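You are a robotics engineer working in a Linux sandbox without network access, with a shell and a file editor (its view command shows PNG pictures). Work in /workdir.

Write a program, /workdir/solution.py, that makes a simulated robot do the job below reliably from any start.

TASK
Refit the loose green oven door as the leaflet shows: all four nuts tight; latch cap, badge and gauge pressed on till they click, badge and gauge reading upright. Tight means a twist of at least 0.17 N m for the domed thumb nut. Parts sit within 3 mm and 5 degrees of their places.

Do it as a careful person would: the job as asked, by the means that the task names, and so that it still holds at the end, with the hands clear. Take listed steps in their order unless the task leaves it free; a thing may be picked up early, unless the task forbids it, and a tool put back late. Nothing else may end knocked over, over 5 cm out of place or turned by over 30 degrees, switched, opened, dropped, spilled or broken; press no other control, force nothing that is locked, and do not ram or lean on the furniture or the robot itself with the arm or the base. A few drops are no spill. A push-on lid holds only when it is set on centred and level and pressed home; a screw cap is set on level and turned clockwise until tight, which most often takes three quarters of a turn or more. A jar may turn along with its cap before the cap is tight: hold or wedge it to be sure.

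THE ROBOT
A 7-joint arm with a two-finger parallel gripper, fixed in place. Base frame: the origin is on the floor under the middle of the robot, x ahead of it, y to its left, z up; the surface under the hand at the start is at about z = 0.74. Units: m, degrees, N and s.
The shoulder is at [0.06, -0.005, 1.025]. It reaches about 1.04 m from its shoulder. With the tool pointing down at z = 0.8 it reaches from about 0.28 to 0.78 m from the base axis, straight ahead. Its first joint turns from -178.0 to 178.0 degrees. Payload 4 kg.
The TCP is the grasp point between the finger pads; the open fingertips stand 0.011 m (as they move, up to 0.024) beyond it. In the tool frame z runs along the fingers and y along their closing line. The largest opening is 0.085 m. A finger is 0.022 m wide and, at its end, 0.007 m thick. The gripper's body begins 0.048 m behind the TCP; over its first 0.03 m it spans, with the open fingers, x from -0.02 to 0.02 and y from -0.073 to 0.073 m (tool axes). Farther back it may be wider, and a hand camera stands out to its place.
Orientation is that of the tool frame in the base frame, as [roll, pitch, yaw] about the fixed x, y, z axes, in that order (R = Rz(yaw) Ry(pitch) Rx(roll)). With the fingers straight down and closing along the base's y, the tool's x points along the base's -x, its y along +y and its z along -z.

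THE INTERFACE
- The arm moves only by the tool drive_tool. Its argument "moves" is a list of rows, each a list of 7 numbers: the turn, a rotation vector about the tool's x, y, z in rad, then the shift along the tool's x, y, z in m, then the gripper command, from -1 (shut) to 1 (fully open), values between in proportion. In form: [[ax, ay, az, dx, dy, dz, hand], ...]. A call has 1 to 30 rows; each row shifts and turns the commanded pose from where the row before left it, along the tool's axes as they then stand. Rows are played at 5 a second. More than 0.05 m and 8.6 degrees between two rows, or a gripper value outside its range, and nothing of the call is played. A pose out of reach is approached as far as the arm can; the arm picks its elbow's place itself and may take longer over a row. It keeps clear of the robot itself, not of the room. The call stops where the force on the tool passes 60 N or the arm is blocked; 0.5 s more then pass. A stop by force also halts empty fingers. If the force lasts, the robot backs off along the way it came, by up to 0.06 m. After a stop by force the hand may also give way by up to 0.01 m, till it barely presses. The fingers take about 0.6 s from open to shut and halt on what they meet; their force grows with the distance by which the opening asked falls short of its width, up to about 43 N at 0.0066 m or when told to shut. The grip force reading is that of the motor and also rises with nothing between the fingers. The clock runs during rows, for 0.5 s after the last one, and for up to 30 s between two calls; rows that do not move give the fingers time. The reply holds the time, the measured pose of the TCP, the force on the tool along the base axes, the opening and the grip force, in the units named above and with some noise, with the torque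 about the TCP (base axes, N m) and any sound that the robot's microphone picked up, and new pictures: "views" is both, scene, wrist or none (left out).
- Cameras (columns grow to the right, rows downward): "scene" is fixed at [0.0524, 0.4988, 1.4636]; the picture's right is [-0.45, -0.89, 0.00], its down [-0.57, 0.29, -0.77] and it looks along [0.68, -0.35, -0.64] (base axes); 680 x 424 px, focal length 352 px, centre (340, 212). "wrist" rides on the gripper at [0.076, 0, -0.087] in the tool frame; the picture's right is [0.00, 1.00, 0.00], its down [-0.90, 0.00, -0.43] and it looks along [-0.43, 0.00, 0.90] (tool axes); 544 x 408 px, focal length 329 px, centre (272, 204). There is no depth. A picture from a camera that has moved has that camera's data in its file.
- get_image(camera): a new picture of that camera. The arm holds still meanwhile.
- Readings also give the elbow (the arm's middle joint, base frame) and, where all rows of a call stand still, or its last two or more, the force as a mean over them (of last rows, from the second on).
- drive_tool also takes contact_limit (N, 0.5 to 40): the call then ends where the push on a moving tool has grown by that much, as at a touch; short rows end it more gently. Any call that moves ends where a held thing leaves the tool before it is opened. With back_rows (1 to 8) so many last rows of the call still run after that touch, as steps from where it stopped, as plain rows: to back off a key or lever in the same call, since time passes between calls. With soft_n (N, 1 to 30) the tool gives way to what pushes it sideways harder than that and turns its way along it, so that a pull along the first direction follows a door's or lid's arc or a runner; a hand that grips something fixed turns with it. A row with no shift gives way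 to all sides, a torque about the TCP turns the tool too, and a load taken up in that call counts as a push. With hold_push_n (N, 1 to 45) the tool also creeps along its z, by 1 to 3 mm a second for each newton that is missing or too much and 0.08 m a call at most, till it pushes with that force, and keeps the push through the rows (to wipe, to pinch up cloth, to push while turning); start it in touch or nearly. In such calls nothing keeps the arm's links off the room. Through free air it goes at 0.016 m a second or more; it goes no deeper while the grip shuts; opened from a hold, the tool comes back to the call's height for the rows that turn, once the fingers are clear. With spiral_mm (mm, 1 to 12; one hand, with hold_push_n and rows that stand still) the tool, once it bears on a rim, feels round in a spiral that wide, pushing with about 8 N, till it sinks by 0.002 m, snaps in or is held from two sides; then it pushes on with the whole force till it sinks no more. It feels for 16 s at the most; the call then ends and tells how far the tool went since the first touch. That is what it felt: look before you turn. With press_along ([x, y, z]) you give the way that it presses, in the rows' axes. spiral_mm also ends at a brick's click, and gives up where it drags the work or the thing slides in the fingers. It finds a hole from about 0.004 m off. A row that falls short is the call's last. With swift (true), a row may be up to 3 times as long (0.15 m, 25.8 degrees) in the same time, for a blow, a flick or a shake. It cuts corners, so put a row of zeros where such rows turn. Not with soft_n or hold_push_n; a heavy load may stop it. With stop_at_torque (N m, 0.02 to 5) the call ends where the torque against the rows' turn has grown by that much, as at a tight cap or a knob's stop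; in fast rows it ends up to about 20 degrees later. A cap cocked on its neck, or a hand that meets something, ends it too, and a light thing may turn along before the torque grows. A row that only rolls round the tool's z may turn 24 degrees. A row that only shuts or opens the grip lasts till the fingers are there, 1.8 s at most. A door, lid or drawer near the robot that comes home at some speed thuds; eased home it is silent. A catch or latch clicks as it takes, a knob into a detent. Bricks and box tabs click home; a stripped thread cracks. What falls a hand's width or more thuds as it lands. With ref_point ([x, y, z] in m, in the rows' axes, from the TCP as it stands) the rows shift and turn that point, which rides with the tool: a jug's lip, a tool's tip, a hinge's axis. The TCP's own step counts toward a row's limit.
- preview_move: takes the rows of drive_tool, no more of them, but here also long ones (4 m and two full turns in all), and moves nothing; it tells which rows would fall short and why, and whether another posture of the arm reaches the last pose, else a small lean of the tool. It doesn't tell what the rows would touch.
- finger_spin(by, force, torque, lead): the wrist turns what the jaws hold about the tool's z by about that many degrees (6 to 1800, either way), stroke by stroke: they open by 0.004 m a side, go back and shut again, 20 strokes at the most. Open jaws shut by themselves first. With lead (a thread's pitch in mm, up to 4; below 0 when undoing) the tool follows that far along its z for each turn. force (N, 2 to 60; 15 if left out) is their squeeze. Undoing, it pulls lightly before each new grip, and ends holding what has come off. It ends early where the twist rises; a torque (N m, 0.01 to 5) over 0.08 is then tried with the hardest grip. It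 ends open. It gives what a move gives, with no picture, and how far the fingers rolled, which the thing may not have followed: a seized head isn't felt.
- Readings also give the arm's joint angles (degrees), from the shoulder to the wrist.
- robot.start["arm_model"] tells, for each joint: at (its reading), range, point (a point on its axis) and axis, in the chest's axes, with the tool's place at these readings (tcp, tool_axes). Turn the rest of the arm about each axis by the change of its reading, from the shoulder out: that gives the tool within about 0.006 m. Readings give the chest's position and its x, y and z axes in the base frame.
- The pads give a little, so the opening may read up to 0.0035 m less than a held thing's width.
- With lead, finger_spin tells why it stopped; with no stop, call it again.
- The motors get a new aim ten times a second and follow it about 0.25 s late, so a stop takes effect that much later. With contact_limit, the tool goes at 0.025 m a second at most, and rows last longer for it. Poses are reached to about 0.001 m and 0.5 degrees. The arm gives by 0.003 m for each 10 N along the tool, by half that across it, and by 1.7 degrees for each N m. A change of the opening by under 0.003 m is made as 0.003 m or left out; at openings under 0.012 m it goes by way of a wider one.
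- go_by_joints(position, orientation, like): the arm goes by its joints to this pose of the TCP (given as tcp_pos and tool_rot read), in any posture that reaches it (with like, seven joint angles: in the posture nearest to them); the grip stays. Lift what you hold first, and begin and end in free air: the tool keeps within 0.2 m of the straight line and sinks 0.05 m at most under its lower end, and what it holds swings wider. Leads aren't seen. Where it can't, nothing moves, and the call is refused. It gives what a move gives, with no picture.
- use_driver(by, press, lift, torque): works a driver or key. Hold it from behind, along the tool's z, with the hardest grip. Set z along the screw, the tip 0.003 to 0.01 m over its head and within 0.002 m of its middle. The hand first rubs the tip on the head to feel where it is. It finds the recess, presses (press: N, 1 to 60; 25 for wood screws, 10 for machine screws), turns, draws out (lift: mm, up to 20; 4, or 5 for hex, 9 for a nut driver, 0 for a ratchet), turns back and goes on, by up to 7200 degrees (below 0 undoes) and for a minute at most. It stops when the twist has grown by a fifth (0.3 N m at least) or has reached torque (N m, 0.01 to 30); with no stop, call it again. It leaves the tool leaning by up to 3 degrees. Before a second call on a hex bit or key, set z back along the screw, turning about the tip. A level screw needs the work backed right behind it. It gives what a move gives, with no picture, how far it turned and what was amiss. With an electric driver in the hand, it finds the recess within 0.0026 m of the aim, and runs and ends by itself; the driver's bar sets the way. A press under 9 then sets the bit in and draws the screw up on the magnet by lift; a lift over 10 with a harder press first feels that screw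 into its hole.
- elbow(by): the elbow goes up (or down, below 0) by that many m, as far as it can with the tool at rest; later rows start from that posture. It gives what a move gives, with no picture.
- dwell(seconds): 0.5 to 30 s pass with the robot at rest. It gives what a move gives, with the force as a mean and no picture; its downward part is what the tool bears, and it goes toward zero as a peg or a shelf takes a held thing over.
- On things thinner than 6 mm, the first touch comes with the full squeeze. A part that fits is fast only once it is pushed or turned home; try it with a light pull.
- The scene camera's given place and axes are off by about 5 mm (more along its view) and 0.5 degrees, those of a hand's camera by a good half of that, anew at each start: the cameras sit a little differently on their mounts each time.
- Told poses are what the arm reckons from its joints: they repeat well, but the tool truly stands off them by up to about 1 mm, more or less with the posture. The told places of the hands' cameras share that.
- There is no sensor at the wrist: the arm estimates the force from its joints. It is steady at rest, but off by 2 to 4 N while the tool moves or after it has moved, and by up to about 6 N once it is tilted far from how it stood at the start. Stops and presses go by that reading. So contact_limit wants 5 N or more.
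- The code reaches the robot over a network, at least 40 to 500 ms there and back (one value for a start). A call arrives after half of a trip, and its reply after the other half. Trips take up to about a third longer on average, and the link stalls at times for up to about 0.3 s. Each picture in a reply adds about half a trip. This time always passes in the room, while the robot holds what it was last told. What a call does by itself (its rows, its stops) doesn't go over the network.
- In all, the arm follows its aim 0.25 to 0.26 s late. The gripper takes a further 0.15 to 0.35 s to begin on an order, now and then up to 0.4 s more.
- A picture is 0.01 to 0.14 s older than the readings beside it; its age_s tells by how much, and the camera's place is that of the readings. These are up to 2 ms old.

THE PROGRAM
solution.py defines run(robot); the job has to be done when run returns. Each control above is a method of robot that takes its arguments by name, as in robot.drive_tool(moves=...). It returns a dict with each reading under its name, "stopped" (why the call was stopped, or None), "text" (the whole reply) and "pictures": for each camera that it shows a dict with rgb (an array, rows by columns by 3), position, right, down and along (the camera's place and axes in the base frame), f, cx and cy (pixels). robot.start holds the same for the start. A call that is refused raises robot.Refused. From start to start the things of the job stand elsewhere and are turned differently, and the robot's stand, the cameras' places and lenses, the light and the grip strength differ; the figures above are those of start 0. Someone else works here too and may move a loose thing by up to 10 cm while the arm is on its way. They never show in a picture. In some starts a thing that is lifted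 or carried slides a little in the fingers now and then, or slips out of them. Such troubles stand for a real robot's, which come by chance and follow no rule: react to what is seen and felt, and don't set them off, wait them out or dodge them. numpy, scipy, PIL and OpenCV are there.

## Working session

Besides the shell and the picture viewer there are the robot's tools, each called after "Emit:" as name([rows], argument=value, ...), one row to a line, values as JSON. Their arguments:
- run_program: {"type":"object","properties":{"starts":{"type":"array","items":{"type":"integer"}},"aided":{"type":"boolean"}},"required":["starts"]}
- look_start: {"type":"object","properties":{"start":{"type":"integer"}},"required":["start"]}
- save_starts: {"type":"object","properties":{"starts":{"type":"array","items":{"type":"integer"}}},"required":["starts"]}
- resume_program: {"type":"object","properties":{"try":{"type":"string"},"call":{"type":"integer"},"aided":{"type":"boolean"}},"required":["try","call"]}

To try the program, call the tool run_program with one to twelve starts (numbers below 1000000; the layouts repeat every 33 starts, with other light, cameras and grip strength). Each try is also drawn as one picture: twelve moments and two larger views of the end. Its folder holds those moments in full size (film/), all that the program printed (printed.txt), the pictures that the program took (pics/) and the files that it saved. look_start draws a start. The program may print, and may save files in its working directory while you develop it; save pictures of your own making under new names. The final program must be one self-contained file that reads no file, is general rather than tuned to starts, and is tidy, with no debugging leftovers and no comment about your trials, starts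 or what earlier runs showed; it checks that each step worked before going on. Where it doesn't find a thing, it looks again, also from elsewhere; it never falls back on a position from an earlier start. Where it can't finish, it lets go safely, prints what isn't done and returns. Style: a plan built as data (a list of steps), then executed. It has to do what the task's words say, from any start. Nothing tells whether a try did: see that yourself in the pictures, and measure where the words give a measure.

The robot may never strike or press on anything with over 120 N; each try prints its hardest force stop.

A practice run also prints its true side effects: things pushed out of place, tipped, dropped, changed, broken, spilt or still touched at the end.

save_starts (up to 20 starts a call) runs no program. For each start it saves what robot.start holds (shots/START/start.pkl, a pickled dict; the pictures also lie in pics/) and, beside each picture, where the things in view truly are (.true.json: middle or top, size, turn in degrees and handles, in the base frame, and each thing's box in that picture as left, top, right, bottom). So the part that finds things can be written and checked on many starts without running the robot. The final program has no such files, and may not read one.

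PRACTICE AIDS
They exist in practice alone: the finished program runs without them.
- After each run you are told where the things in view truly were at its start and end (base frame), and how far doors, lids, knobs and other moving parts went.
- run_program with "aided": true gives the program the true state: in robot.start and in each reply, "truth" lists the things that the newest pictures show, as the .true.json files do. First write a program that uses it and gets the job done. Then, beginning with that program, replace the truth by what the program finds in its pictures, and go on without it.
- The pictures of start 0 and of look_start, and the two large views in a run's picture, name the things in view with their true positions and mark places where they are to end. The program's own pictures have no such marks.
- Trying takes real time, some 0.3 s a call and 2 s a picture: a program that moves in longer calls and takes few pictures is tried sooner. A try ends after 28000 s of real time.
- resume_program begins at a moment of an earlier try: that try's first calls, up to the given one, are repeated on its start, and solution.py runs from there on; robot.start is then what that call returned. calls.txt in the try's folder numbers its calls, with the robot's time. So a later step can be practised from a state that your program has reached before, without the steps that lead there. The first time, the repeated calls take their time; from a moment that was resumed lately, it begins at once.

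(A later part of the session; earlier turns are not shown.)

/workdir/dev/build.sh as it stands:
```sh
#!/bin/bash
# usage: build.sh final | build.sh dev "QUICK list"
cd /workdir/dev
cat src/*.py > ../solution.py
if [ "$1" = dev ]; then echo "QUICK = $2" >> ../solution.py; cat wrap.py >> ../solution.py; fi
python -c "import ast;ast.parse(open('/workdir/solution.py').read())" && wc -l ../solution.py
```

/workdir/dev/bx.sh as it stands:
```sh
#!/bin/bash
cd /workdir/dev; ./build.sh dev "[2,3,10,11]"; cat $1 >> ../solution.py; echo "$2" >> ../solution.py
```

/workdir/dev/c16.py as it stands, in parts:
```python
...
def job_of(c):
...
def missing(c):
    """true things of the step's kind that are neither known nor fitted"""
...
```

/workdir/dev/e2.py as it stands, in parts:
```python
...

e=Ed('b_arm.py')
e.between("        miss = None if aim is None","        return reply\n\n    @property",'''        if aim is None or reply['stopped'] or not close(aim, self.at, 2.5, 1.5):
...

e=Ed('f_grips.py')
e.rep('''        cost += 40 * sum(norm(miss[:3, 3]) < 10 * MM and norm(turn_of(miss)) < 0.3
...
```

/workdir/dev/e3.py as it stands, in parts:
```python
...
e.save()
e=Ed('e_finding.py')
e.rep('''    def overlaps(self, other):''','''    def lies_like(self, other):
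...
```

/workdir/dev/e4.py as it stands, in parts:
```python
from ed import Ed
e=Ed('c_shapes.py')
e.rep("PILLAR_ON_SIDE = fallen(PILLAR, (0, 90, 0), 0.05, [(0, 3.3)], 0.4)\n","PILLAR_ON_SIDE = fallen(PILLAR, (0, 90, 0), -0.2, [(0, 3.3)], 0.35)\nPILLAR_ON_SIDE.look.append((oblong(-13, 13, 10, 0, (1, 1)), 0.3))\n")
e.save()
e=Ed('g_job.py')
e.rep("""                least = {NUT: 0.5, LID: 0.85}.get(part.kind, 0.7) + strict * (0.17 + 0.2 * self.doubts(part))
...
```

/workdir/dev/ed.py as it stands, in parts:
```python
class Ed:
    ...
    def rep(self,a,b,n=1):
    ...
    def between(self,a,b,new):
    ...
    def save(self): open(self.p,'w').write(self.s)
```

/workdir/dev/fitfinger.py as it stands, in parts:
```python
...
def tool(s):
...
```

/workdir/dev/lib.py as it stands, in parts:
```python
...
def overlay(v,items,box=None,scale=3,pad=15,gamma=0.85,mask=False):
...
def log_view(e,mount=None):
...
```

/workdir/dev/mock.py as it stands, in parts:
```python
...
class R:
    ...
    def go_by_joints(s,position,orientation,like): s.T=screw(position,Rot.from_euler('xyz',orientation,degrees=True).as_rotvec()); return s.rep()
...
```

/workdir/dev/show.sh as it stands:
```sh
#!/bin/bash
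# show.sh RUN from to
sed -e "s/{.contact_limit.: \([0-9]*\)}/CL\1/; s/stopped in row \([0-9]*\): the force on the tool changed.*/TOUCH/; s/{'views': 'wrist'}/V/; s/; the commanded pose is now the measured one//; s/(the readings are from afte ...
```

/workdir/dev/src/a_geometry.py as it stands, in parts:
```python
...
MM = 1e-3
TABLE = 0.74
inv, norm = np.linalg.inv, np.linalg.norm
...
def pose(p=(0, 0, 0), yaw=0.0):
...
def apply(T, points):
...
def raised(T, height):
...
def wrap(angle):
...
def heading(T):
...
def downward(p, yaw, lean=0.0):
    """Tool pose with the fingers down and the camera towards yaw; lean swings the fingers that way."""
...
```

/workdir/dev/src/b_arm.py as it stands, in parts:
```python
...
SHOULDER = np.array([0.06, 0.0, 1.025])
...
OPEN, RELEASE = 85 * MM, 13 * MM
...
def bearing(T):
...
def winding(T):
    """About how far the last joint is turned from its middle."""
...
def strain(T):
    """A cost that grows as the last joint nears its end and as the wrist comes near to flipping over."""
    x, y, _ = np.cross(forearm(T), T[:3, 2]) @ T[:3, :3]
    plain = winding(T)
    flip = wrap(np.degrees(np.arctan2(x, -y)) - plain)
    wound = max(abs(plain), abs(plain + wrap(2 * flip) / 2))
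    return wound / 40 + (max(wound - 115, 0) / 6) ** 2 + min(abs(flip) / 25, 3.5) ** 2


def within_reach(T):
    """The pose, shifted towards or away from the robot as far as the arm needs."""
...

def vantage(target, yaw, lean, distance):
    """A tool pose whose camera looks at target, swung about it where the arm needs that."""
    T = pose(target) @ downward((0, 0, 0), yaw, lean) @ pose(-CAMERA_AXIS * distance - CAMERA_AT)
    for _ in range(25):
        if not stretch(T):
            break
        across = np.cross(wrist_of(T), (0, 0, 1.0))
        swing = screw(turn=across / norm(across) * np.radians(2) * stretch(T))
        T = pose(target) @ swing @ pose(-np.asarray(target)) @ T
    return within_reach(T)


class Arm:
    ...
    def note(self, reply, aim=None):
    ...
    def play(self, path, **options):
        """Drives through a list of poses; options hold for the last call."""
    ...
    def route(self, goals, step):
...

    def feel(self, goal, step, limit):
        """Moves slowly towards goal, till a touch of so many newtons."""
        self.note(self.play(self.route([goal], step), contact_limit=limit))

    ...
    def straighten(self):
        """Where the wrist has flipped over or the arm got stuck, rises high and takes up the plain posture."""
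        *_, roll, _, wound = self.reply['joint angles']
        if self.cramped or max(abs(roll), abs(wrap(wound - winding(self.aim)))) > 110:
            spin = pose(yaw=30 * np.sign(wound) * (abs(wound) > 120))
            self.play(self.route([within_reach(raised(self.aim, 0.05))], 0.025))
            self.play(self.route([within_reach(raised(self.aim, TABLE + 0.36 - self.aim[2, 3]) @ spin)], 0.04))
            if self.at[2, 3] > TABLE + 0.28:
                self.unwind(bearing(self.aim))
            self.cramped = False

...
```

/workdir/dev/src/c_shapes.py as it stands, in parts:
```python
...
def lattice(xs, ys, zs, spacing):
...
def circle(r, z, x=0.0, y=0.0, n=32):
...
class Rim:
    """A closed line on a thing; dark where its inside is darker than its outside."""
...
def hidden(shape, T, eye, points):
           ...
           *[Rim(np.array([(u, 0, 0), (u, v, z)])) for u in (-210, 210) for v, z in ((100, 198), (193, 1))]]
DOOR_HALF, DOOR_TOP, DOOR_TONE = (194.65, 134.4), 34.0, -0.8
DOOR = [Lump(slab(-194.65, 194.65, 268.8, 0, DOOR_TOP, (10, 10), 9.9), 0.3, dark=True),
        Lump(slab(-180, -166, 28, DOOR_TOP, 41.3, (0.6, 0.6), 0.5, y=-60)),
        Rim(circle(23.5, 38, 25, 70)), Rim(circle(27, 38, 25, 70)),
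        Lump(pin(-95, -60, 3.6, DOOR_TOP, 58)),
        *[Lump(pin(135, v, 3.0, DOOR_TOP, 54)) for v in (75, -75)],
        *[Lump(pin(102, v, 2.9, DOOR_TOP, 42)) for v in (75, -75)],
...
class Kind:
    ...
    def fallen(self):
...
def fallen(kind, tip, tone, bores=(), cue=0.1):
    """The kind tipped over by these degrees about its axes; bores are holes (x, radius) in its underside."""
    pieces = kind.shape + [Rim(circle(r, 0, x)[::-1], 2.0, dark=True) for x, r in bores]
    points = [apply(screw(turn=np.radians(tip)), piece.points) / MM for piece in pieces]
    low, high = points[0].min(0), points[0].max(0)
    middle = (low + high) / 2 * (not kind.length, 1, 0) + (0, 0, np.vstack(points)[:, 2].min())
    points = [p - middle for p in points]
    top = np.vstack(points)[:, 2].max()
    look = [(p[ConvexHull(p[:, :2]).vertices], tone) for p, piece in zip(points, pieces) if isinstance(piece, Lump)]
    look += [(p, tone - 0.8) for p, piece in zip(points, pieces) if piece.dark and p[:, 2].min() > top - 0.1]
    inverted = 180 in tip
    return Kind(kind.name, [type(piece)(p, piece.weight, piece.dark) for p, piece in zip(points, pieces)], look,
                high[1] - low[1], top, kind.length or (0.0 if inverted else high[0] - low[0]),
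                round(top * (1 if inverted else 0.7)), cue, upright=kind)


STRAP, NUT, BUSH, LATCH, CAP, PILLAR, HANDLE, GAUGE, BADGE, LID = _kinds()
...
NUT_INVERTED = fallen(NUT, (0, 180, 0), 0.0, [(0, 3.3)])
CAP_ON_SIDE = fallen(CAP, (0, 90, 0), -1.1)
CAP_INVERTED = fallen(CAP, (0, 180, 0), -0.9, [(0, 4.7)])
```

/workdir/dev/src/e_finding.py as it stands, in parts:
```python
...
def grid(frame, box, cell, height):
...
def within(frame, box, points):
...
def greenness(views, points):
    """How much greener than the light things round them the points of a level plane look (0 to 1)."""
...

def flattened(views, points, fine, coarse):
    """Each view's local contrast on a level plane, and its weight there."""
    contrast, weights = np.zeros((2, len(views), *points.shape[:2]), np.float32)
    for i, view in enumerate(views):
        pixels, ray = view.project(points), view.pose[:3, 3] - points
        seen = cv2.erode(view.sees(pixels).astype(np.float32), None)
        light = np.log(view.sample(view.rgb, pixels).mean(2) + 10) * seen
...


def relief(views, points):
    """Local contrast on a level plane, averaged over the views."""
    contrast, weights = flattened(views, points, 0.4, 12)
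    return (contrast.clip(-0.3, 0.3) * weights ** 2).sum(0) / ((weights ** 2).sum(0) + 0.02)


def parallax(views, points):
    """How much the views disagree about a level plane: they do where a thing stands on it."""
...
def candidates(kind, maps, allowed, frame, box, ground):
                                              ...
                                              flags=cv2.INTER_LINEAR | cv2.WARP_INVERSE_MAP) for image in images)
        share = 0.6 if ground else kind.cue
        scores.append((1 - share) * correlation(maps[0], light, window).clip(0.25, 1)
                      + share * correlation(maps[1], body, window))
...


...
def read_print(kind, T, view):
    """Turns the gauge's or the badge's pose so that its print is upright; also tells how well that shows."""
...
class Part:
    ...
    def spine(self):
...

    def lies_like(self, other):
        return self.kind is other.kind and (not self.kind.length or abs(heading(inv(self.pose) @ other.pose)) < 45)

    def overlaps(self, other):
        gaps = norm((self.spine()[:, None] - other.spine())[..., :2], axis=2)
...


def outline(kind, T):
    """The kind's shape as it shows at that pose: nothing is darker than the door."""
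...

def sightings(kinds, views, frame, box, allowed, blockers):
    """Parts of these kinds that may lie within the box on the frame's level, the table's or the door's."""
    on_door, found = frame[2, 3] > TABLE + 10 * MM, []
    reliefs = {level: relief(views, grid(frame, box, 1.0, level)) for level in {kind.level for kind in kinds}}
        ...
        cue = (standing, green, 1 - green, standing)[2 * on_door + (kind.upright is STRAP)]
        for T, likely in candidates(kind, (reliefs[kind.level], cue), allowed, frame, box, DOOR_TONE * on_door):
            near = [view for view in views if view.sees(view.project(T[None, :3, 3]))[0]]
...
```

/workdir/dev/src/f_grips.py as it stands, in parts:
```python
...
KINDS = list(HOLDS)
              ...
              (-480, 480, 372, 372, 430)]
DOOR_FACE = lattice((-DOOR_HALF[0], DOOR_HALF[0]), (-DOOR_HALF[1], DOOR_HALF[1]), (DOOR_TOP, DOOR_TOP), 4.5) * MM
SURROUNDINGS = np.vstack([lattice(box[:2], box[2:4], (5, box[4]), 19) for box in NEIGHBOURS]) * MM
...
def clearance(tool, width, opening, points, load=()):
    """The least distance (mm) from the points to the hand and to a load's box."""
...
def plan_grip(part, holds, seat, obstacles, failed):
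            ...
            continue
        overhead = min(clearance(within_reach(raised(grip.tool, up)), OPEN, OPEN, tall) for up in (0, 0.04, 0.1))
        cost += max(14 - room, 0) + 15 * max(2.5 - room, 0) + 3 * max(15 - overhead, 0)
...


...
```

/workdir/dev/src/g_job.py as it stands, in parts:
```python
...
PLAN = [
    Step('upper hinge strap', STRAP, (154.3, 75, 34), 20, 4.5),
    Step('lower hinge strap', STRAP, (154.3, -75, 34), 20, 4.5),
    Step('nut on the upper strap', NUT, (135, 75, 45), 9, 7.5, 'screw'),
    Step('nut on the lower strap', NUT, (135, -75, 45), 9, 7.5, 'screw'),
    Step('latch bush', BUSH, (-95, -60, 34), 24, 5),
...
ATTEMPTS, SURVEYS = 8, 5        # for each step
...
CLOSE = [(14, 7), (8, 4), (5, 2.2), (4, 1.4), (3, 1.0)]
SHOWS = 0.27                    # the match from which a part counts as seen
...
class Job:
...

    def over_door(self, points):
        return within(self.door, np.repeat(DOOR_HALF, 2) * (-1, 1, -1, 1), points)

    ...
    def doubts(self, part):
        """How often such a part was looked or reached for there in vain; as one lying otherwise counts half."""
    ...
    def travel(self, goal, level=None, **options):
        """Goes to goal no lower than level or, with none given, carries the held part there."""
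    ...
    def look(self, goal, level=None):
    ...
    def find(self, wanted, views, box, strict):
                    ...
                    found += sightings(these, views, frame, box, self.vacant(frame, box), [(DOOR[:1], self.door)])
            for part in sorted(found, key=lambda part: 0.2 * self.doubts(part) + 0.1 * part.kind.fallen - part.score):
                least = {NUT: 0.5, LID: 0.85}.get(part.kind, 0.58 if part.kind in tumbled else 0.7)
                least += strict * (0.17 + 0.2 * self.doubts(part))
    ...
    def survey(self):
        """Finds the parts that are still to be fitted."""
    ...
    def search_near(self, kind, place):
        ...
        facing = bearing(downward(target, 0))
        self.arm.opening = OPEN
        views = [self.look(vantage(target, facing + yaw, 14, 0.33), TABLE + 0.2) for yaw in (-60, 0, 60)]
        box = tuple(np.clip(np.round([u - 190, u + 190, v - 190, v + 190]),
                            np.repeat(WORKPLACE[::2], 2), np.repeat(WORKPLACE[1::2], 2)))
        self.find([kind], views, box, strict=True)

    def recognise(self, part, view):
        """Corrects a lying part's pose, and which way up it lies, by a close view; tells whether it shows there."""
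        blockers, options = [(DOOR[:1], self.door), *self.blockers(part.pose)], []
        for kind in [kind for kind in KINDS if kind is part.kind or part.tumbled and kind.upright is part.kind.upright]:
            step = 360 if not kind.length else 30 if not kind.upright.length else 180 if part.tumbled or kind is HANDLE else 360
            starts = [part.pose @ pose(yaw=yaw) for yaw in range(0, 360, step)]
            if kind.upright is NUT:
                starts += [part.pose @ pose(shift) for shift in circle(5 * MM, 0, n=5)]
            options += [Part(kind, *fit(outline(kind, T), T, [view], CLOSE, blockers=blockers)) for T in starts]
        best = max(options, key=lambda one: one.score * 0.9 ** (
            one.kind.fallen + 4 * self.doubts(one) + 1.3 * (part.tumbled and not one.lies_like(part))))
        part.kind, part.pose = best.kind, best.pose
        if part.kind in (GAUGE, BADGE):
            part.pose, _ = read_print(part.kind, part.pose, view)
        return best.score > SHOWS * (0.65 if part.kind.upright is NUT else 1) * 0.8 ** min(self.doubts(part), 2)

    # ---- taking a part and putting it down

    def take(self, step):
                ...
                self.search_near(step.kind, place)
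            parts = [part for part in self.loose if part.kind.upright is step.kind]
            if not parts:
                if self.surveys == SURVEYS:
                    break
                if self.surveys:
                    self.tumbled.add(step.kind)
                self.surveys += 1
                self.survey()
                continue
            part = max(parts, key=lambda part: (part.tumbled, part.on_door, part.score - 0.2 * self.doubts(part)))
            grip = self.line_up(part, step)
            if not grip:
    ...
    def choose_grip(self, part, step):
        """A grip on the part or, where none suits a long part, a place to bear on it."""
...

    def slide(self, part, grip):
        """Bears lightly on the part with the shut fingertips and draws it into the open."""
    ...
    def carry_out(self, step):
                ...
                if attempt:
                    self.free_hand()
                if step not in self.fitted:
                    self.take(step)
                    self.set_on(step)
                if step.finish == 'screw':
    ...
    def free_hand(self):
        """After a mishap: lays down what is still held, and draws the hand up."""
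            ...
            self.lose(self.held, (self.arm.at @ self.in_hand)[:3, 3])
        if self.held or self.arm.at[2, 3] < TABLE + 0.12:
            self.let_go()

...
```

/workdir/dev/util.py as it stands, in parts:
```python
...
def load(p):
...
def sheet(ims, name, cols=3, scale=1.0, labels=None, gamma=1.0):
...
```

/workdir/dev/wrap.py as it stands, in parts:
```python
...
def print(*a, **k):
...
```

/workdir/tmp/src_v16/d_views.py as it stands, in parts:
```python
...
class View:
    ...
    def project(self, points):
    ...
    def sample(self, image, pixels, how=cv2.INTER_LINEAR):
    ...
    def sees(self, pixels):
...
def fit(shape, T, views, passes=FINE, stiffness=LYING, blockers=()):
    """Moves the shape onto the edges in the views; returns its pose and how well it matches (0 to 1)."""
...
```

```bash
cd /workdir/dev; cat ed.py; cp -r src /workdir/tmp/src_v17; cat > e1.py <<'E'
from ed import Ed
e=Ed('e_finding.py')
e.rep('''def flattened(views, points, fine, coarse):
    """Each view's local contrast on a level plane, and its weight there."""''','''def flattened(views, points, fine, coarse, area=True):
    """Each view's local contrast within an area of a level plane, and its weight there."""''')
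e.rep("seen = cv2.erode(view.sees(pixels).astype(np.float32), None)","seen = cv2.erode((view.sees(pixels) & area).astype(np.float32), None)")
e.rep('''def relief(views, points):''','''def relief(views, points, area):''')
e.rep("flattened(views, points, 0.4, 12)","flattened(views, points, 0.4, 12, area)")
e.rep('''        share = 0.6 if ground else kind.cue
''','''        share = 0.6 * (kind.upright is not STRAP) if ground else kind.cue
''')
e.between('''    on_door, found = frame[2, 3] > TABLE + 10 * MM, []''','''        for T, likely in candidates''','''    on_door, floor, found = frame[2, 3] > TABLE + 10 * MM, grid(frame, box, 1.0, 0), []
    area = within(frame, DOOR_BOX - (-8, 8, -8, 8), floor) | (not on_door)
    reliefs = {level: relief(views, grid(frame, box, 1.0, level), area) for level in {kind.level for kind in kinds}}
    standing, green = parallax(views, floor), greenness(views, grid(frame, box, 1.0, 8))
    for kind in kinds:
        cue = 1 - green if on_door else green if kind.upright is STRAP else standing
''')
e.rep('''def sightings(kinds''','''def hollowness(shape, T, views):
    """How much darker than its rim the clearest of a shape's holes looks."""
    contrasts = [0.0]
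    for view, piece in itertools.product(views, shape):
        rim = apply(T, piece.points)
        if piece.dark and not isinstance(piece, Lump) and not hidden(shape, T, view.pose[:3, 3], rim).any():
            inner, outer = (view.sample(view.rgb, view.project(rim * size + rim.mean(0) * (1 - size))).mean(1) + 8
                            for size in (0.5, 1.6))
            contrasts.append(np.percentile(np.log(outer / inner), 25))
    return max(contrasts)


def sightings(kinds''')
e.save()
e=Ed('c_shapes.py')
e.rep("DOOR_HALF, DOOR_TOP, DOOR_TONE = (194.65, 134.4), 34.0, -0.8","DOOR_BOX, DOOR_TOP, DOOR_TONE = np.array([-194.65, 194.65, -134.4, 134.4]), 34.0, -0.8")
e.rep("Rim(circle(r, 0, x)[::-1], 2.0, dark=True)","Rim(circle(r, 0, x)[::-1], dark=True)")
e.rep("CAP_ON_SIDE = fallen(CAP, (0, 90, 0), -1.1)","CAP_ON_SIDE = fallen(CAP, (0, 90, 0), -1.1, [(0, 4.7)])")
e.save()
e=Ed('f_grips.py')
e.rep("lattice((-DOOR_HALF[0], DOOR_HALF[0]), (-DOOR_HALF[1], DOOR_HALF[1]), (DOOR_TOP, DOOR_TOP), 4.5)","lattice(DOOR_BOX[:2], DOOR_BOX[2:], (DOOR_TOP, DOOR_TOP), 4.5)")
e.save()
e=Ed('g_job.py')
e.rep("within(self.door, np.repeat(DOOR_HALF, 2) * (-1, 1, -1, 1), points)","within(self.door, DOOR_BOX, points)")
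e.save()
E
python e1.py && grep -n DOOR_HALF src/*.py *.py | head; time python t16.py strap,cap,nut | grep -E "strap|door"
```

```text
class Ed:
    def __init__(self,p): self.p='/workdir/dev/src/'+p; self.s=open(self.p).read()
    def rep(self,a,b,n=1):
        c=self.s.count(a); assert c==n or (n==0 and c),(a,c); self.s=self.s.replace(a,b); return self
    def between(self,a,b,new):
        assert self.s.count(a)==1,(a,self.s.count(a))
        i=self.s.index(a); j=self.s.index(b,i+1) if b else len(self.s); self.s=self.s[:i]+new+self.s[j:]; return self
    def save(self): open(self.p,'w').write(self.s)
e1.py:34:e.rep("DOOR_HALF, DOOR_TOP, DOOR_TONE = (194.65, 134.4), 34.0, -0.8","DOOR_BOX, DOOR_TOP, DOOR_TONE = np.array([-194.65, 194.65, -134.4, 134.4]), 34.0, -0.8")
e1.py:39:e.rep("lattice((-DOOR_HALF[0], DOOR_HALF[0]), (-DOOR_HALF[1], DOOR_HALF[1]), (DOOR_TOP, DOOR_TOP), 4.5)","lattice(DOOR_BOX[:2], DOOR_BOX[2:], (DOOR_TOP, DOOR_TOP), 4.5)")
e1.py:42:e.rep("within(self.door, np.repeat(DOOR_HALF, 2) * (-1, 1, -1, 1), points)","within(self.door, DOOR_BOX, points)")
2 ok  latch cap 0 door UP 0.85/1 _ON_SIDE 0.76/5 _INVERTED 0.76/3 | false CAP 0.69 
5 ok  nge strap 0 door UP 1.26/1 | false STRAP_ON_RIGHT 1.08 
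11 ok  nge strap 0 door UP 1.06/1 _ON_LEFT 0.63/4 _ON_RIGHT 0.57/14 | false STRAP 0.81 door
12 ok  thumb nut 90 door _ON_SIDE 1.14/1 UP 1.01/1 _INVERTED 1.01/4 | false NUT_ON_SIDE 0.68 
13 ok  thumb nut 90 door _ON_SIDE 1.16/1 _INVERTED 1.02/4 UP 1.00/2 | false NUT_ON_SIDE 0.69 
17 BAD latch cap 89 door _ON_SIDE 0.84/2 UP 0.80/4 _INVERTED 0.64/4 | false CAP 0.75 
18 BAD latch cap 89 door _ON_SIDE 0.83/1 UP 0.82/4 _INVERTED 0.66/4 | false CAP_ON_SIDE 0.56 
20 ok  nge strap 0 door UP 1.17/0 _ON_RIGHT 0.67/6 | false STRAP 0.97 
21 BAD nge strap 0 door  | false STRAP_ON_RIGHT 0.99 
22 BAD nge strap 0 door  | false STRAP_ON_RIGHT 1.00 
23 BAD nge strap 0 door  | false STRAP_ON_RIGHT 0.70 door
34 ok  latch cap 0 door UP 0.80/1 _ON_SIDE 0.77/5 _INVERTED 0.75/2 | false CAP 0.58 
57 ok  latch cap 180 door _INVERTED 1.22/1 UP 0.90/0 _ON_SIDE 0.86/3 | false CAP_ON_SIDE 0.91 
58 ok  latch cap 180 door _INVERTED 1.02/2 UP 0.90/6 _ON_SIDE 0.81/3 | false CAP_ON_SIDE 0.80 
62 ok  thumb nut 180  _INVERTED 1.11/1 UP 0.93/1 _ON_SIDE 0.89/4 | false NUT_INVERTED 0.86 door
63 ok  thumb nut 0  UP 0.84/5 _ON_SIDE 0.79/6 _INVERTED 0.56/8 | false NUT_ON_SIDE 0.66 door
70 ok  nge strap 0 door UP 1.16/1 | false STRAP_ON_RIGHT 1.05 
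71 ok  thumb nut 90 door _ON_SIDE 1.04/1 UP 0.87/1 _INVERTED 0.83/9 | false NUT_ON_SIDE 0.63 door
77 ok  nge strap 0 door UP 0.99/1 _ON_RIGHT 0.58/5 _ON_LEFT 0.56/5 | false STRAP_ON_RIGHT 0.84 
78 ok  nge strap 0 door UP 0.97/1 _ON_RIGHT 0.71/5 _ON_LEFT 0.69/4 | false STRAP_ON_RIGHT 0.76 door
79 ok  nge strap 0 door UP 1.00/2 _ON_RIGHT 0.60/4 | false STRAP 0.70 door
82 ok  latch cap 0 door _ON_SIDE 0.79/5 UP 0.79/3 _INVERTED 0.75/4 | false CAP_ON_SIDE 0.61 
real	1m3.492s
user	2m4.600s
sys	0m0.527s
```

```bash
cd /workdir/dev; cat > a.py <<'E'
from c16 import *
C=pickle.load(open('/workdir/tmp/c16.pkl','rb')); R=pickle.load(open('/workdir/tmp/t16.pkl','rb')); ims=[]; lab=[]
for k in (5,11,20,21,22,70,77,57):
    c=C[k]; job=job_of(c); t=missing(c)[0]
    far=sorted([a for a in R[k][1] if norm(a[1][:2,3]-t['centre'][:2])>.015],key=lambda a:-a[2])[0]
    v=log_view(c['es'][1]); ims.append(overlay(v,[(globals()[far[0]].shape,far[1])],box=(0,0,544,408),scale=0.7,gamma=0.7)); lab.append('%d %s %.2f'%(k,far[0],far[2])); print(lab[-1],(apply(inv(job.door),far[1][:3,3])*1000).round())
sheet(ims,'a',cols=4,labels=lab)
E
python a.py
```

```text
5 STRAP_ON_RIGHT 1.08 [125. 129.  -0.]
11 STRAP 0.81 [-120.  100.   34.]
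20 STRAP 0.97 [ -43. -135.    0.]
21 STRAP_ON_RIGHT 0.99 [-189.  -18.    0.]
22 STRAP_ON_RIGHT 1.00 [-125. -129.    0.]
70 STRAP_ON_RIGHT 1.05 [-17. 128.  -0.]
77 STRAP_ON_RIGHT 0.84 [126. 129.  -0.]
57 CAP_ON_SIDE 0.91 [-258.  -41.    0.]
```

View /workdir/tmp/a.png

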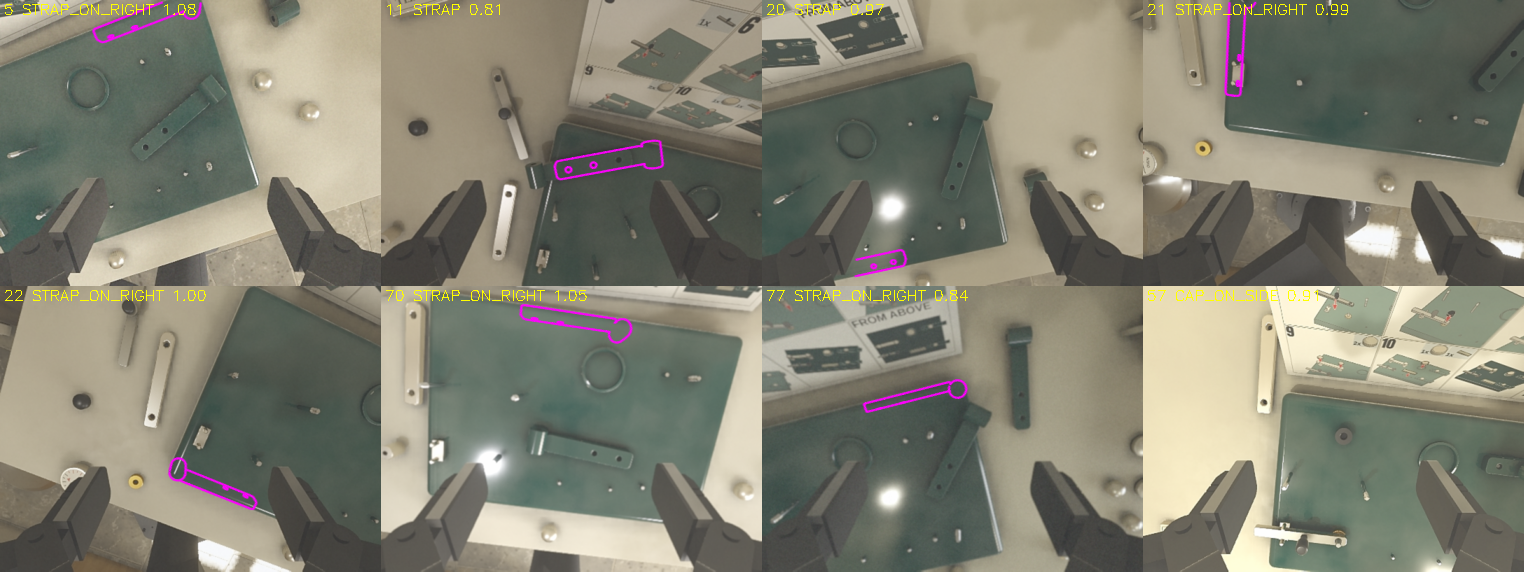

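```bash
cd /workdir/dev; cat t_drop.py | head -30; python t_drop.py '01[0-35]_start*' 2>&1 | cut -c1-200 | tail -30
```

```text
from lib import *
import os
for d in sorted(glob.glob('/workdir/runs/'+sys.argv[1])):
    L=pickle.load(open(d+'/log.pkl','rb')); picks=0
    for i,e in enumerate(L):
        r=e['reply']
        if e.get('where')==['shut_on']: picks+=1
        if 'left the tool' in str(r.get('stopped')) and e.get('step') is not None:
            k=PLAN[e['step']].kind; door=e['door']
            j=max(j for j in range(i) if L[j].get('where') in(['shut_on'],['grasp']) and L[j]['kw']['moves'][0][6]==-1)
            a=np.array(L[j]['reply']['tcp_pos']); b=np.array(r['tcp_pos'])
            n=[x['reply'] for x in L[i:] if x['reply'].get('pictures') and x['reply'].get('truth')]
            before=[t for x in L[:j] if x['reply'].get('pictures') for t in [x['reply'].get('truth',[])]][-1]
            c=[t for t in (n[min(2,len(n)-1)]['truth'] if n else []) if NAMES.get(t['name']) is k and all(norm(np.subtract(t['centre'],o['centre']))>0.002 for o in before if o['name']==t['name'])]
            t=min(c,key=lambda t:norm(t['centre']-b),default=None)
            f=lambda p:(apply(inv(door),p)*1000).round().astype(int).tolist()
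            print(d[-12:],i,k.name,r['stopped'][8:17],'of',len(e['kw']['moves']),'dt %.1f'%(r['t']-L[j]['reply']['t']),'lean %.0f'%np.degrees(np.arcsin(tool_of(L[j]['reply'])[2,0])),'from',f(a),'stop',f(b),'lands',t and (f(t['centre']),t['tilt']),r.get('heard'))
    print(d[-12:],'picks',picks)
Traceback (most recent call last):
  File "/workdir/dev/t_drop.py", line 4, in <module>
    L=pickle.load(open(d+'/log.pkl','rb')); picks=0
                  ~~~~^^^^^^^^^^^^^^^^^^^
FileNotFoundError: [Errno 2] No such file or directory: '/workdir/runs/010_start0/log.pkl'
```

```bash
cd /workdir/dev; for p in '013_start*' '015_start*' '016_start*'; do python t_drop.py "$p" 2>&1 | grep -v picks | cut -c1-200 | tail -16; done
```

```text
013_start104 122 pillar in row 5: of 16 dt 1.8 lean 10 from [-389, 84, 34] stop [-382, 82, 128] lands ([-356, 78, 10], 90) None
013_start104 322 pillar in row 3: of 3 dt 65.9 lean 10 from [-351, 87, 34] stop [-230, 291, 214] lands None None
013_start109 122 latch bar in row 5: of 22 dt 1.5 lean -0 from [-355, 162, 26] stop [-348, 94, 120] lands ([-343, 113, 17], 0) thud
013_start109 235 nut in row 4: of 16 dt 1.3 lean -0 from [317, 6, 26] stop [317, 6, 119] lands ([302, 3, 9], 0) None
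013_start114 247 latch cap in row 3: of 3 dt 439.8 lean -15 from [-38, -185, 29] stop [-44, 252, 182] lands None None
013_start117 54 nut in row 4: of 13 dt 1.5 lean 0 from [373, -91, 26] stop [356, -78, 96] lands None None
013_start117 181 nut in row 4: of 17 dt 1.5 lean 0 from [282, -190, 27] stop [262, -180, 121] lands ([293, -212, 9], 0) None
015_start172 86 nut in row 8: of 13 dt 2.2 lean -10 from [352, 168, 28] stop [189, 63, 106] lands ([251, 103, 9], 0) None
015_start172 267 badge in row 4: of 22 dt 1.8 lean -0 from [-336, 268, 26] stop [-336, 242, 130] lands ([-331, 270, 5], 0) None
015_start172 278 badge in row 5: of 19 dt 1.9 lean 25 from [-332, 266, 28] stop [-331, 205, 132] lands ([-285, 91, 14], 90) None
015_start172 290 badge in row 15 of 30 dt 3.9 lean -10 from [-354, 285, 27] stop [-250, 70, 132] lands ([-285, 91, 14], 90) thud
015_start177 127 latch bar in row 4: of 13 dt 1.4 lean -0 from [-327, 79, 26] stop [-327, 79, 120] lands ([-348, 56, 17], 0) None
015_start177 192 pillar in row 4: of 20 dt 1.6 lean 15 from [-385, 278, 34] stop [-386, 256, 130] lands ([-356, 274, 10], 90) None
015_start183 137 latch bar in row 5: of 11 dt 1.8 lean -0 from [96, -5, 60] stop [55, -15, 120] lands ([63, -14, 51], 0) None
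015_start184 192 nut in row 4: of 16 dt 1.4 lean -0 from [277, -154, 26] stop [277, -155, 121] lands ([283, -153, 9], 0) None
```

```bash
cd /workdir/dev; cat > e1.py <<'E'
from ed import Ed
e=Ed('b_arm.py')
e.rep('''    """A cost that grows as the last joint nears its end and as the wrist comes near to flipping over."""''',
'''    """A cost that grows near the last joint's end, near a flip of the wrist and near the camera's mast."""''')
e.rep("    return wound / 40 + (max(wound - 115, 0) / 6) ** 2 + min(abs(flip) / 25, 3.5) ** 2",
"    return (wound / 40 + (max(wound - 115, 0) / 6) ** 2 + min(abs(flip) / 25, 3.5) ** 2\n            + (max(abs(bearing(T)) - 88, 0) / 3) ** 2)")
e.rep('''def vantage(target''','''def overhead(towards, radius, height, lean):
    """A tool pose high over the table, that way from the shoulder."""
    return downward(apply(pose((*SHOULDER[:2], height), towards), (radius, 0, 0)), towards, lean)


def vantage(target''')
e.between('''            spin = pose(yaw=30 * np.sign(wound)''',None,'''            towards = np.clip(bearing(self.aim), -70, 70)
            swing = pose(SHOULDER, towards - bearing(self.aim)) @ pose(-SHOULDER)
            spin = pose(yaw=30 * np.sign(wound) * (abs(wound) > 120))
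            self.head_for(raised(self.aim, 0.05))
            self.head_for(swing @ raised(self.aim, TABLE + 0.36 - self.aim[2, 3]) @ spin)
            if self.at[2, 3] > TABLE + 0.28 and not self.unwind(towards):
                self.head_for(overhead(towards, 0.52, 1.05, 50) @ pose(yaw=-winding(self.aim)))  # along the forearm
                self.unwind(towards)
            self.cramped = False

    def unwind(self, towards):
        """Takes up the plain elbow-up posture, high over the table and facing that way."""
        for radius, height, lean, aside in ((0.42, 1.09, 10, 0), (0.50, 1.06, 10, 0), (0.42, 1.10, 10, 25),
                                            (0.42, 1.10, 10, -25), (0.50, 1.06, 35, 0)):
            yaw = float(towards + aside)
            goal = overhead(yaw, radius, height, lean)
            angles = Rot.from_matrix(goal[:3, :3]).as_euler('xyz', degrees=True)
            try:
                return self.note(self.robot.go_by_joints(position=goal[:3, 3].tolist(), orientation=angles.tolist(),
                                                         like=[yaw, 15, 0, 90, 0, 75 - lean, 0]))
            except self.robot.Refused:
                continue


''')
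e.rep('''    def feel(self, goal''','''    def head_for(self, goal):
        """Moves towards goal as far as the arm can."""
        self.play(self.route([within_reach(goal)], 0.03))

    def feel(self, goal''')
e.save()
e=Ed('f_grips.py'); e.rep("overhead","headroom",0); e.save()
e=Ed('g_job.py')
e.rep('''            for part in sorted(found, key=lambda part: 0.2 * self.doubts(part) + 0.1 * part.kind.fallen - part.score):
''','''            found = [part for part in found if part.on_door or not self.over_door(part.spine(), part.kind.width / 2 - 6).any()]
            for part in sorted(found, key=lambda part: 0.2 * self.doubts(part) + 0.1 * part.kind.fallen - part.score):
''')
e.rep('''    def over_door(self, points):
        return within(self.door, DOOR_BOX, points)''','''    def over_door(self, points, margin=0.0):
        return within(self.door, DOOR_BOX + np.multiply(margin, (-1, 1, -1, 1)), points)''')
e.between('''    def recognise(self, part, view):''','''    # ---- taking a part''','''    def recognise(self, part, views, kinds, yaws):
        """Corrects a lying part's pose and kind by close views; returns how well it shows there (1 is enough)."""
        blockers, options = [(DOOR[:1], self.door), *self.blockers(part.pose)], []
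        for kind in kinds:
            starts = [part.pose @ pose(yaw=yaw) for yaw in (yaws if kind.length else [0])]
            if kind.upright is NUT:
                starts += [part.pose @ pose(shift) for shift in circle(5 * MM, 0, n=5)]
            options += [Part(kind, *fit(outline(kind, T), T, views, CLOSE, blockers=blockers)) for T in starts]
        best = max(options, key=lambda one: one.score + 0.5 * min(hollowness(one.kind.shape, one.pose, views), 0.3)
                   - 0.02 * one.kind.fallen - 0.1 * self.doubts(one))
        part.kind, part.pose = best.kind, best.pose
        if part.kind in (GAUGE, BADGE):
            part.pose, _ = max((read_print(part.kind, part.pose, view) for view in views), key=lambda one: one[1])
        return best.score / (SHOWS * (0.65 if part.kind.upright is NUT else 1) * 0.8 ** min(self.doubts(part), 2))

    def examine(self, part):
        """Looks at a part from all round to tell which way up it lies; tells whether it shows there."""
        middle, obstacles, facing = apply(part.pose, (0, 0, 10 * MM)), self.obstacles(part), bearing(part.pose)
        spots = [[vantage(middle, facing + yaw + more, lean, distance) for distance in (0.19, 0.25, 0.33)
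                  for lean in (-8, 8) for more in (0, -25, 25)] for yaw in (-120, -40, 40, 120)]
        spots = [next((T for T in these if strain(T) < 15 and clearance(T, OPEN, OPEN, obstacles) > 15), None)
                 for these in spots]
        views = [self.look(T, TABLE + 0.135) for T in spots if T is not None]
        yaws = range(0, 360, 180 if part.kind.upright.length else 30)
        kinds = [kind for kind in KINDS if kind.upright is part.kind.upright]
        return bool(views) and self.recognise(part, views, kinds, yaws) > 0.75

''')
e.between('''            parts = [part for part in self.loose if part.kind.upright is step.kind]''','''            part = max(parts''','''            parts = [part for part in self.loose if part.kind.upright is step.kind]
            missing = len(parts) < sum(other.kind is step.kind and other not in self.fitted for other in PLAN)
            if missing and self.surveys < (2 if parts else SURVEYS):
                if self.surveys:
                    self.tumbled.add(step.kind)
                self.surveys += 1
                self.survey()
                continue
            if not parts:
                break
''')
e.between('''        self.arm.opening = OPEN
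        for first in (True, False, False, False):''','''    def slide(self''','''        self.arm.opening = OPEN
        if part.tumbled and not self.examine(part):
            return None
        for first in (True, False, False, False):
            grip, before = self.choose_grip(part, step), part.pose
            if not grip:
                return None
            level = TABLE + 0.135 if first else grip.tool[2, 3] + 0.1
            if part.kind.fallen or part.kind.domed and (part.on_door or part.tumbled):
                self.travel(within_reach(raised(grip.tool, grip.hover)), level)
                return grip
            view = self.look(within_reach(raised(grip.tool, 0.1 if first else grip.hover)), level)
            if self.recognise(part, [view], [part.kind], (0, 180) if part.kind is HANDLE else (0,)) < 1:
                return None
            turn = wrap(2 * heading(part.pose @ inv(before))) / 2 * (not grip.hold.round)
            if not first and norm(part.pose[:3, 3] - before[:3, 3]) < 8 * MM and abs(turn) < 10:
                grip.tool = pose(part.pose[:3, 3], turn) @ pose(-before[:3, 3]) @ grip.tool
                return grip

''')
e.rep("        if self.held or self.arm.at[2, 3] < TABLE + 0.12:\n","        if self.held or self.arm.at[2, 3] < TABLE + 0.12 and not self.arm.cramped:\n")
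e.rep('''        self.free_hand()
        self.arm.opening = OPEN
''','''        self.free_hand()
        self.arm.straighten()
        self.arm.opening = OPEN
''')
e.save()
e=Ed('e_finding.py')
e.between('''    def lies_like(self''','''    def overlaps''','')
e.save()
E
python e1.py; sed -i 's/facing = apply(part.pose, (0, 0, 10 \* MM)), self.obstacles(part), bearing(part.pose)/facing = apply(part.pose, (0, 0, 10 * MM)), self.obstacles(part), bearing(downward(part.pose[:3, 3], 0))/' src/g_job.py; grep -n "lies_like" src/*.py; cat mock.py | head -60; cat t_plan.py
```

```text
# a kinematic stand-in for the robot: runs the program's logic with vision stubbed out by the truth
import sys, random
sys.path.insert(0,'/workdir/dev')
from alltruth import layouts
src=open('/workdir/solution.py').read(); G={'__name__':'sol'}; exec(compile(src,'solution.py','exec'),G); globals().update({k:v for k,v in G.items() if not k.startswith('__')})
NAMES={'hinge strap':STRAP,'domed thumb nut':NUT,'latch bush':BUSH,'latch bar':LATCH,'latch cap':CAP,'handle pillar':PILLAR,'handle bar':HANDLE,'heat gauge':GAUGE,'name badge':BADGE,'model hotplate lid':LID}
tp=lambda t: pose((*t['centre'][:2],t['foot_top_z'][0]),t['yaw'])
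TH=layouts()[int(sys.argv[1])]
class R:
    class Refused(Exception): pass
    def __init__(s): s.T=downward((.45,0,1.05),0); s.w=.085; s.t=0; s.start=s.rep()
    def rep(s,**k):
        pic=dict(rgb=np.zeros((408,544,3),np.uint8),f=329,cx=272,cy=204,position=apply(s.T,CAMERA_AT),right=s.T[:3,1],down=s.T[:3,:3]@(-.903,0,-.43),along=s.T[:3,:3]@CAMERA_AXIS)
        return {'t':s.t,'tcp_pos':s.T[:3,3].tolist(),'tool_rot':Rot.from_matrix(s.T[:3,:3]).as_euler('xyz',degrees=True).tolist(),'force':[0,0,0],'grip_width':s.w,'stopped':None,'joint angles':[0,0,0,0,0,0,winding(s.T)],'pictures':{'wrist':pic} if k.pop('pic',0) else {},'heard':'snap',**k}
    def drive_tool(s,moves,**k):
        assert len(moves)<=30
        for m in moves:
            assert norm(m[:3])<np.radians(8.6) and norm(m[3:6])<.05,m
            s.T=s.T@screw(m[3:6],m[:3]); s.t+=.2; s.w=(m[6]+1)/2*.085
            assert G['lowest'](s.T,max(s.w-.013,0.01))>TABLE-.012,('low',G['lowest'](s.T,s.w))
        j=G['_JOB'][0]
        if s.w<.001:
            f=sys._getframe(1)
            while f and f.f_code.co_name!='shut_on': f=f.f_back
            s.w=(f.f_locals['grip'] if f else j.grip).hold.width*MM
        return s.rep(pic='views' in k)
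    def go_by_joints(s,position,orientation,like): s.T=screw(position,Rot.from_euler('xyz',orientation,degrees=True).as_rotvec()); return s.rep()
    def finger_spin(s,**k): s.w=.032; return s.rep(**{'stopped':'twist','fingers rolled':2150})
def find_door(self):
    self.door=self.bench=[tp(t) for t in TH if t['name']=='loose oven door'][0]
    self.leaflet=([tp(t)@pose((0,-.0965,0)) for t in TH if t['name']=='leaflet']+[self.door@pose((0,.18,0))])[0]
    self.loose=[Part(NAMES[t['name']],tp(t)) for t in TH if t['name'] in NAMES]
Job.find_door=find_door; Job.survey=lambda self:None
_lose=Job.lose
def lose(self,part,place): self.gone=part; _lose(self,part,place)
Job.lose=lose; Job.find=lambda self,*a,**k:self.loose.append(self.gone)
G['_fit']=lambda shape,T,*a,**k:(T,.5); G['_read']=lambda k,T,v:(T,.8)
run(R())
from lib import *
from alltruth import layouts
n=st=0
for s,TH in sorted(layouts().items()):
    door=[true_pose(t) for t in TH if t['name']=='loose oven door']
    if not door: print(s,'no door'); continue
    job=Job.__new__(Job); job.door=job.bench=door[0]; job.fitted=[]; job.bad_grips=[]; job.held=None
    job.leaflet=([true_pose(t)@pose((0,-.0965,0)) for t in TH if t['name']=='leaflet']+[door[0]@pose((0,.18,0))])[0]
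    job.loose=[Part(NAMES[t['name']],true_pose(t)) for t in TH if t['name'] in NAMES]; line='%d(%d):'%(s,len(job.loose)); t0=time.time()
    for p in job.loose:
        if p.kind is LID: continue
        step=[x for x in PLAN if x.kind is p.kind][-1]; keep=p.pose
        for _ in range(3):
            g=job.choose_grip(p,step)
            if g is None: line+=' !!'+p.kind.name; break
            tl,yaw=tilt_and_yaw(g.tool); lean=np.degrees(np.arcsin(g.tool[2,0])); sk=0 if g.hold.round else wrap(2*(yaw-heading(p.pose)))/2
            if g.room<2.2 or abs(sk)>15 or not g.hold.width or _: line+=' [%s x%d l%d s%d w%d r%.1f m%d%s]'%(p.kind.name.split()[-1 if p.kind not in(LATCH,HANDLE) else 0],g.hold.x,round(lean),round(sk),winding(g.tool),g.room,g.opening/MM-g.hold.width,'' if g.fits else ' stage')
            if g.hold.width: n+=1; st+=not g.fits; break
            sh=plan_slide(p,job.obstacles(p),job.over_table); p.pose=pose(sh)@p.pose; line+=' SLIDE %s'%(inv(job.door)[:3,:3]@sh/MM).round()[:2]
        p.pose=keep
    if line[-1]!=':' or time.time()-t0>9: print(line,'%.1fs'%(time.time()-t0))
print(n,st)
```

```bash
cd /workdir/dev; ./build.sh dev "[]"; cd /workdir/tmp; for l in 4 10 19; do python ../dev/mock.py $l | tail -2; done; cd ../dev; cat > exp5.py <<'E'

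def _run(robot):
    job = Job(robot); arm = job.arm; arm.opening = min(arm.width, OPEN) if arm.width > 0.03 else 0
    arm.cramped = True
    arm.straighten()
    print([round(a) for a in arm.reply['joint angles']], arm.at[:3, 3].round(2))
E
./bx.sh exp5.py ""; sed -n '148,152p' ../runs/016_start205/calls.txt | cut -c1-120;  sed -n '48,52p' ../runs/016_start209/calls.txt | cut -c1-120
```

```text
1700 ../solution.py
The door is refitted.
The door is refitted.
The door is refitted.
1700 ../solution.py
148 385.9 s drive_tool
149 387.2 s drive_tool
150 389.5 s drive_tool
151 394.2 s drive_tool
152 395.6 s drive_tool
48 152.2 s drive_tool
49 153.4 s drive_tool
50 154.7 s drive_tool
51 155.7 s drive_tool
52 157.1 s drive_tool
```

Emit:
resume_program(try="016_start209", call=49, aided=true)

```text
start 209: the program ran to its end; ended at 158 s after 2 calls; force stops 0; side effects: none; picture: runs/017_start209/film.png
truly, at the start (base frame, m): hinge strap middle [0.636, 0.295, 0.751], turned 30.0 degrees; hinge strap middle [0.77, 0.271, 0.751], turned -140.0 degrees; handle pillar middle [0.298, 0.707, 0.753], turned -12.0 degrees; handle pillar middle [0.158, 0.543, 0.753], turned -36.0 degrees; handle bar middle [0.273, 0.62, 0.745], turned 44.0 degrees; latch bush middle [0.2, 0.674, 0.744], turned 30.0 degrees; latch bar middle [0.104, 0.611, 0.757], turned 26.0 degrees; domed thumb nut middle [0.25, 0.299, 0.749], turned 149.0 degrees; domed thumb nut middle [0.578, 0.158, 0.749], turned 143.0 degrees; domed thumb nut middle [0.53, 0.176, 0.749], turned -6.0 degrees; domed thumb nut middle [0.463, 0.133, 0.749], turned 21.0 degrees; latch cap middle [0.136, 0.441, 0.747], turned 160.0 degrees; name badge middle [0.259, 0.821, 0.745], turned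 68.0 degrees; heat gauge middle [0.008, 0.612, 0.749], turned 38.0 degrees; loose oven door middle [0.393, 0.421, 0.78], turned -45.0 degrees
truly, at the end (base frame, m): hinge strap middle [0.554, 0.366, 0.785], turned -45.0 degrees; hinge strap middle [0.77, 0.271, 0.751], turned -140.0 degrees; handle pillar middle [0.298, 0.707, 0.753], turned -12.0 degrees; handle pillar middle [0.158, 0.543, 0.753], turned -36.0 degrees; handle bar middle [0.273, 0.62, 0.745], turned 44.0 degrees; latch bush middle [0.2, 0.674, 0.744], turned 30.0 degrees; latch bar middle [0.104, 0.611, 0.757], turned 26.0 degrees; domed thumb nut middle [0.073, 0.521, 0.752], turned 157.0 degrees; domed thumb nut middle [0.578, 0.158, 0.749], turned 143.0 degrees; domed thumb nut middle [0.53, 0.176, 0.749], turned -6.0 degrees; domed thumb nut middle [0.463, 0.133, 0.749], turned 21.0 degrees; latch cap middle [0.136, 0.441, 0.747], turned 160.0 degrees; name badge middle [0.259, 0.821, 0.745], turned 68.0 degrees; heat gauge middle [0.008, 0.612, 0.749], turned 38.0 degrees; loose oven door middle [0.393, 0.421, 0.78], turned -45.0 degrees; leaflet middle [0.573, 0.607, 0.873], turned -43.0 degrees
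[90, 19, -3, 142, -64, -51, 21] [0.25 0.41 0.97]
```

Emit:
resume_program(try="016_start205", call=148, aided=true)

```text
start 205: the program ran to its end; ended at 394 s after 13 calls; force stops 0; side effects: od cap is still touched; picture: runs/018_start205/film.png
truly, at the start (base frame, m): hinge strap middle [0.484, -0.267, 0.751], turned 3.0 degrees; hinge strap middle [0.448, -0.4, 0.751], turned 5.0 degrees; handle pillar middle [0.345, 0.266, 0.753], turned -15.0 degrees; handle pillar middle [0.285, 0.252, 0.753], turned 146.0 degrees; handle bar middle [0.398, 0.311, 0.745], turned -99.0 degrees; latch bush middle [0.276, 0.201, 0.744], turned 100.0 degrees; latch bar middle [0.498, 0.233, 0.757], turned 38.0 degrees; domed thumb nut middle [0.302, -0.272, 0.749], turned -153.0 degrees; domed thumb nut middle [0.343, -0.379, 0.749], turned -70.0 degrees; domed thumb nut middle [0.305, -0.323, 0.749], turned 150.0 degrees; domed thumb nut middle [0.593, -0.382, 0.749], turned 73.0 degrees; latch cap middle [0.254, -0.047, 0.747], turned 161.0 degrees; name badge middle [0.698, 0.305, 0.745], turned -20.0 degrees; heat gauge middle [0.245, 0.114, 0.749], turned -159.0 degrees; leaflet middle [0.685, 0.003, 0.873], turned -91.0 degrees; loose oven door middle [0.425, -0.03, 0.78], turned -90.0 degrees
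truly, at the end (base frame, m): hinge strap middle [0.501, -0.184, 0.785], turned -90.0 degrees; hinge strap middle [0.448, -0.4, 0.751], turned 5.0 degrees; handle pillar middle [0.345, 0.266, 0.753], turned -15.0 degrees; handle pillar middle [0.293, 0.307, 0.753], turned 149.0 degrees; handle bar middle [0.398, 0.311, 0.745], turned -99.0 degrees; latch bar middle [0.365, 0.118, 0.799], turned -90.0 degrees; domed thumb nut middle [0.302, -0.272, 0.749], turned -153.0 degrees; domed thumb nut middle [0.5, -0.165, 0.8], turned 114.0 degrees; domed thumb nut middle [0.305, -0.323, 0.749], turned 150.0 degrees; domed thumb nut middle [0.593, -0.382, 0.749], turned 73.0 degrees; latch cap middle [0.37, -0.436, 1.037], turned -18.0 degrees; name badge middle [0.698, 0.305, 0.745], turned -20.0 degrees; heat gauge middle [0.245, 0.114, 0.749], turned -159.0 degrees; model unit carcass middle [0.362, -0.538, 0.776], turned -87.0 degrees; model hotplate lid middle [0.33, -0.46, 0.746], turned -88.0 degrees; model hotplate lid middle [0.4, -0.46, 0.746], turned -87.0 degrees
[-15, 5, 43, 124, 108, -6, -45] [ 0.36 -0.42  1.05]
```

```bash
cd /workdir/dev; ./show.sh 017_start209 0 99 260; ./show.sh 018_start205 0 99 260; cat ../runs/018_start205/calls.txt | tail -15 | cut -c1-200
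```

```text
  #1 154s  2 uvz 62.8 491.9 816.0 F -1 -1 3 w 37.1 J 108 59 -10 139 -47 -83 -8  
  #2 158s  16 uvz 254.8 413.9 971.3 F 0 -1 4 w 37.1 J 90 19 -3 142 -64 -51 21  {out of reach approached as far as the arm can: "row 9 (row 9: the arm would meet the robots body; short by 0.01 m and 1.0 degrees)"}
!! 90 19 -3 142 -64 -51 21 0.25 0.41 0.97
real 7
  #1 387s  2 uvz 263.4 -412.4 818.2 F 0 0 -2 w 22.0 J -30 58 49 81 158 -75 -123  
  #2 390s  10 uvz 254.2 -398.4 1099.5 F 3 -2 -1 w 22.0 J -30 40 57 57 169 -111 -90  
  #3 394s  9 uvz 360.7 -424.1 1049.5 F 1 -2 -2 w 22.0 J -15 5 43 124 108 -6 -45  
!! -15 5 43 124 108 -6 -45  0.36 -0.42  1.05
real 40
137 359.8 s drive_tool
138 360.9 s drive_tool
139 365.7 s drive_tool
140 367.7 s drive_tool
141 368.9 s drive_tool
142 370.5 s drive_tool
143 374.9 s elbow
144 376.7 s drive_tool
145 380.6 s drive_tool
146 382.2 s drive_tool
147 384.5 s drive_tool
148 385.9 s drive_tool
149 386.9 s drive_tool
150 390.2 s drive_tool
151 393.8 s drive_tool
```

```bash
cd /workdir/dev; cat > exp5.py <<'E'

def _run(robot):
    job = Job(robot); arm = job.arm; arm.opening = min(arm.width, OPEN) if arm.width > 0.03 else 0
    g = robot.r.go_by_joints
    class R:
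        Refused = robot.Refused
        def __getattr__(s, n): return getattr(robot, n)
        def go_by_joints(s, **k):
            try: return robot.go_by_joints(**k)
            except robot.Refused as e: print('REF', np.round(k['position'], 2), str(e)[:330]); raise
    arm.robot = R()
    arm.cramped = True
    arm.straighten()
    print([round(a) for a in arm.reply['joint angles']], arm.at[:3, 3].round(2))
E
./bx.sh exp5.py ""
```

```text
1700 ../solution.py
```

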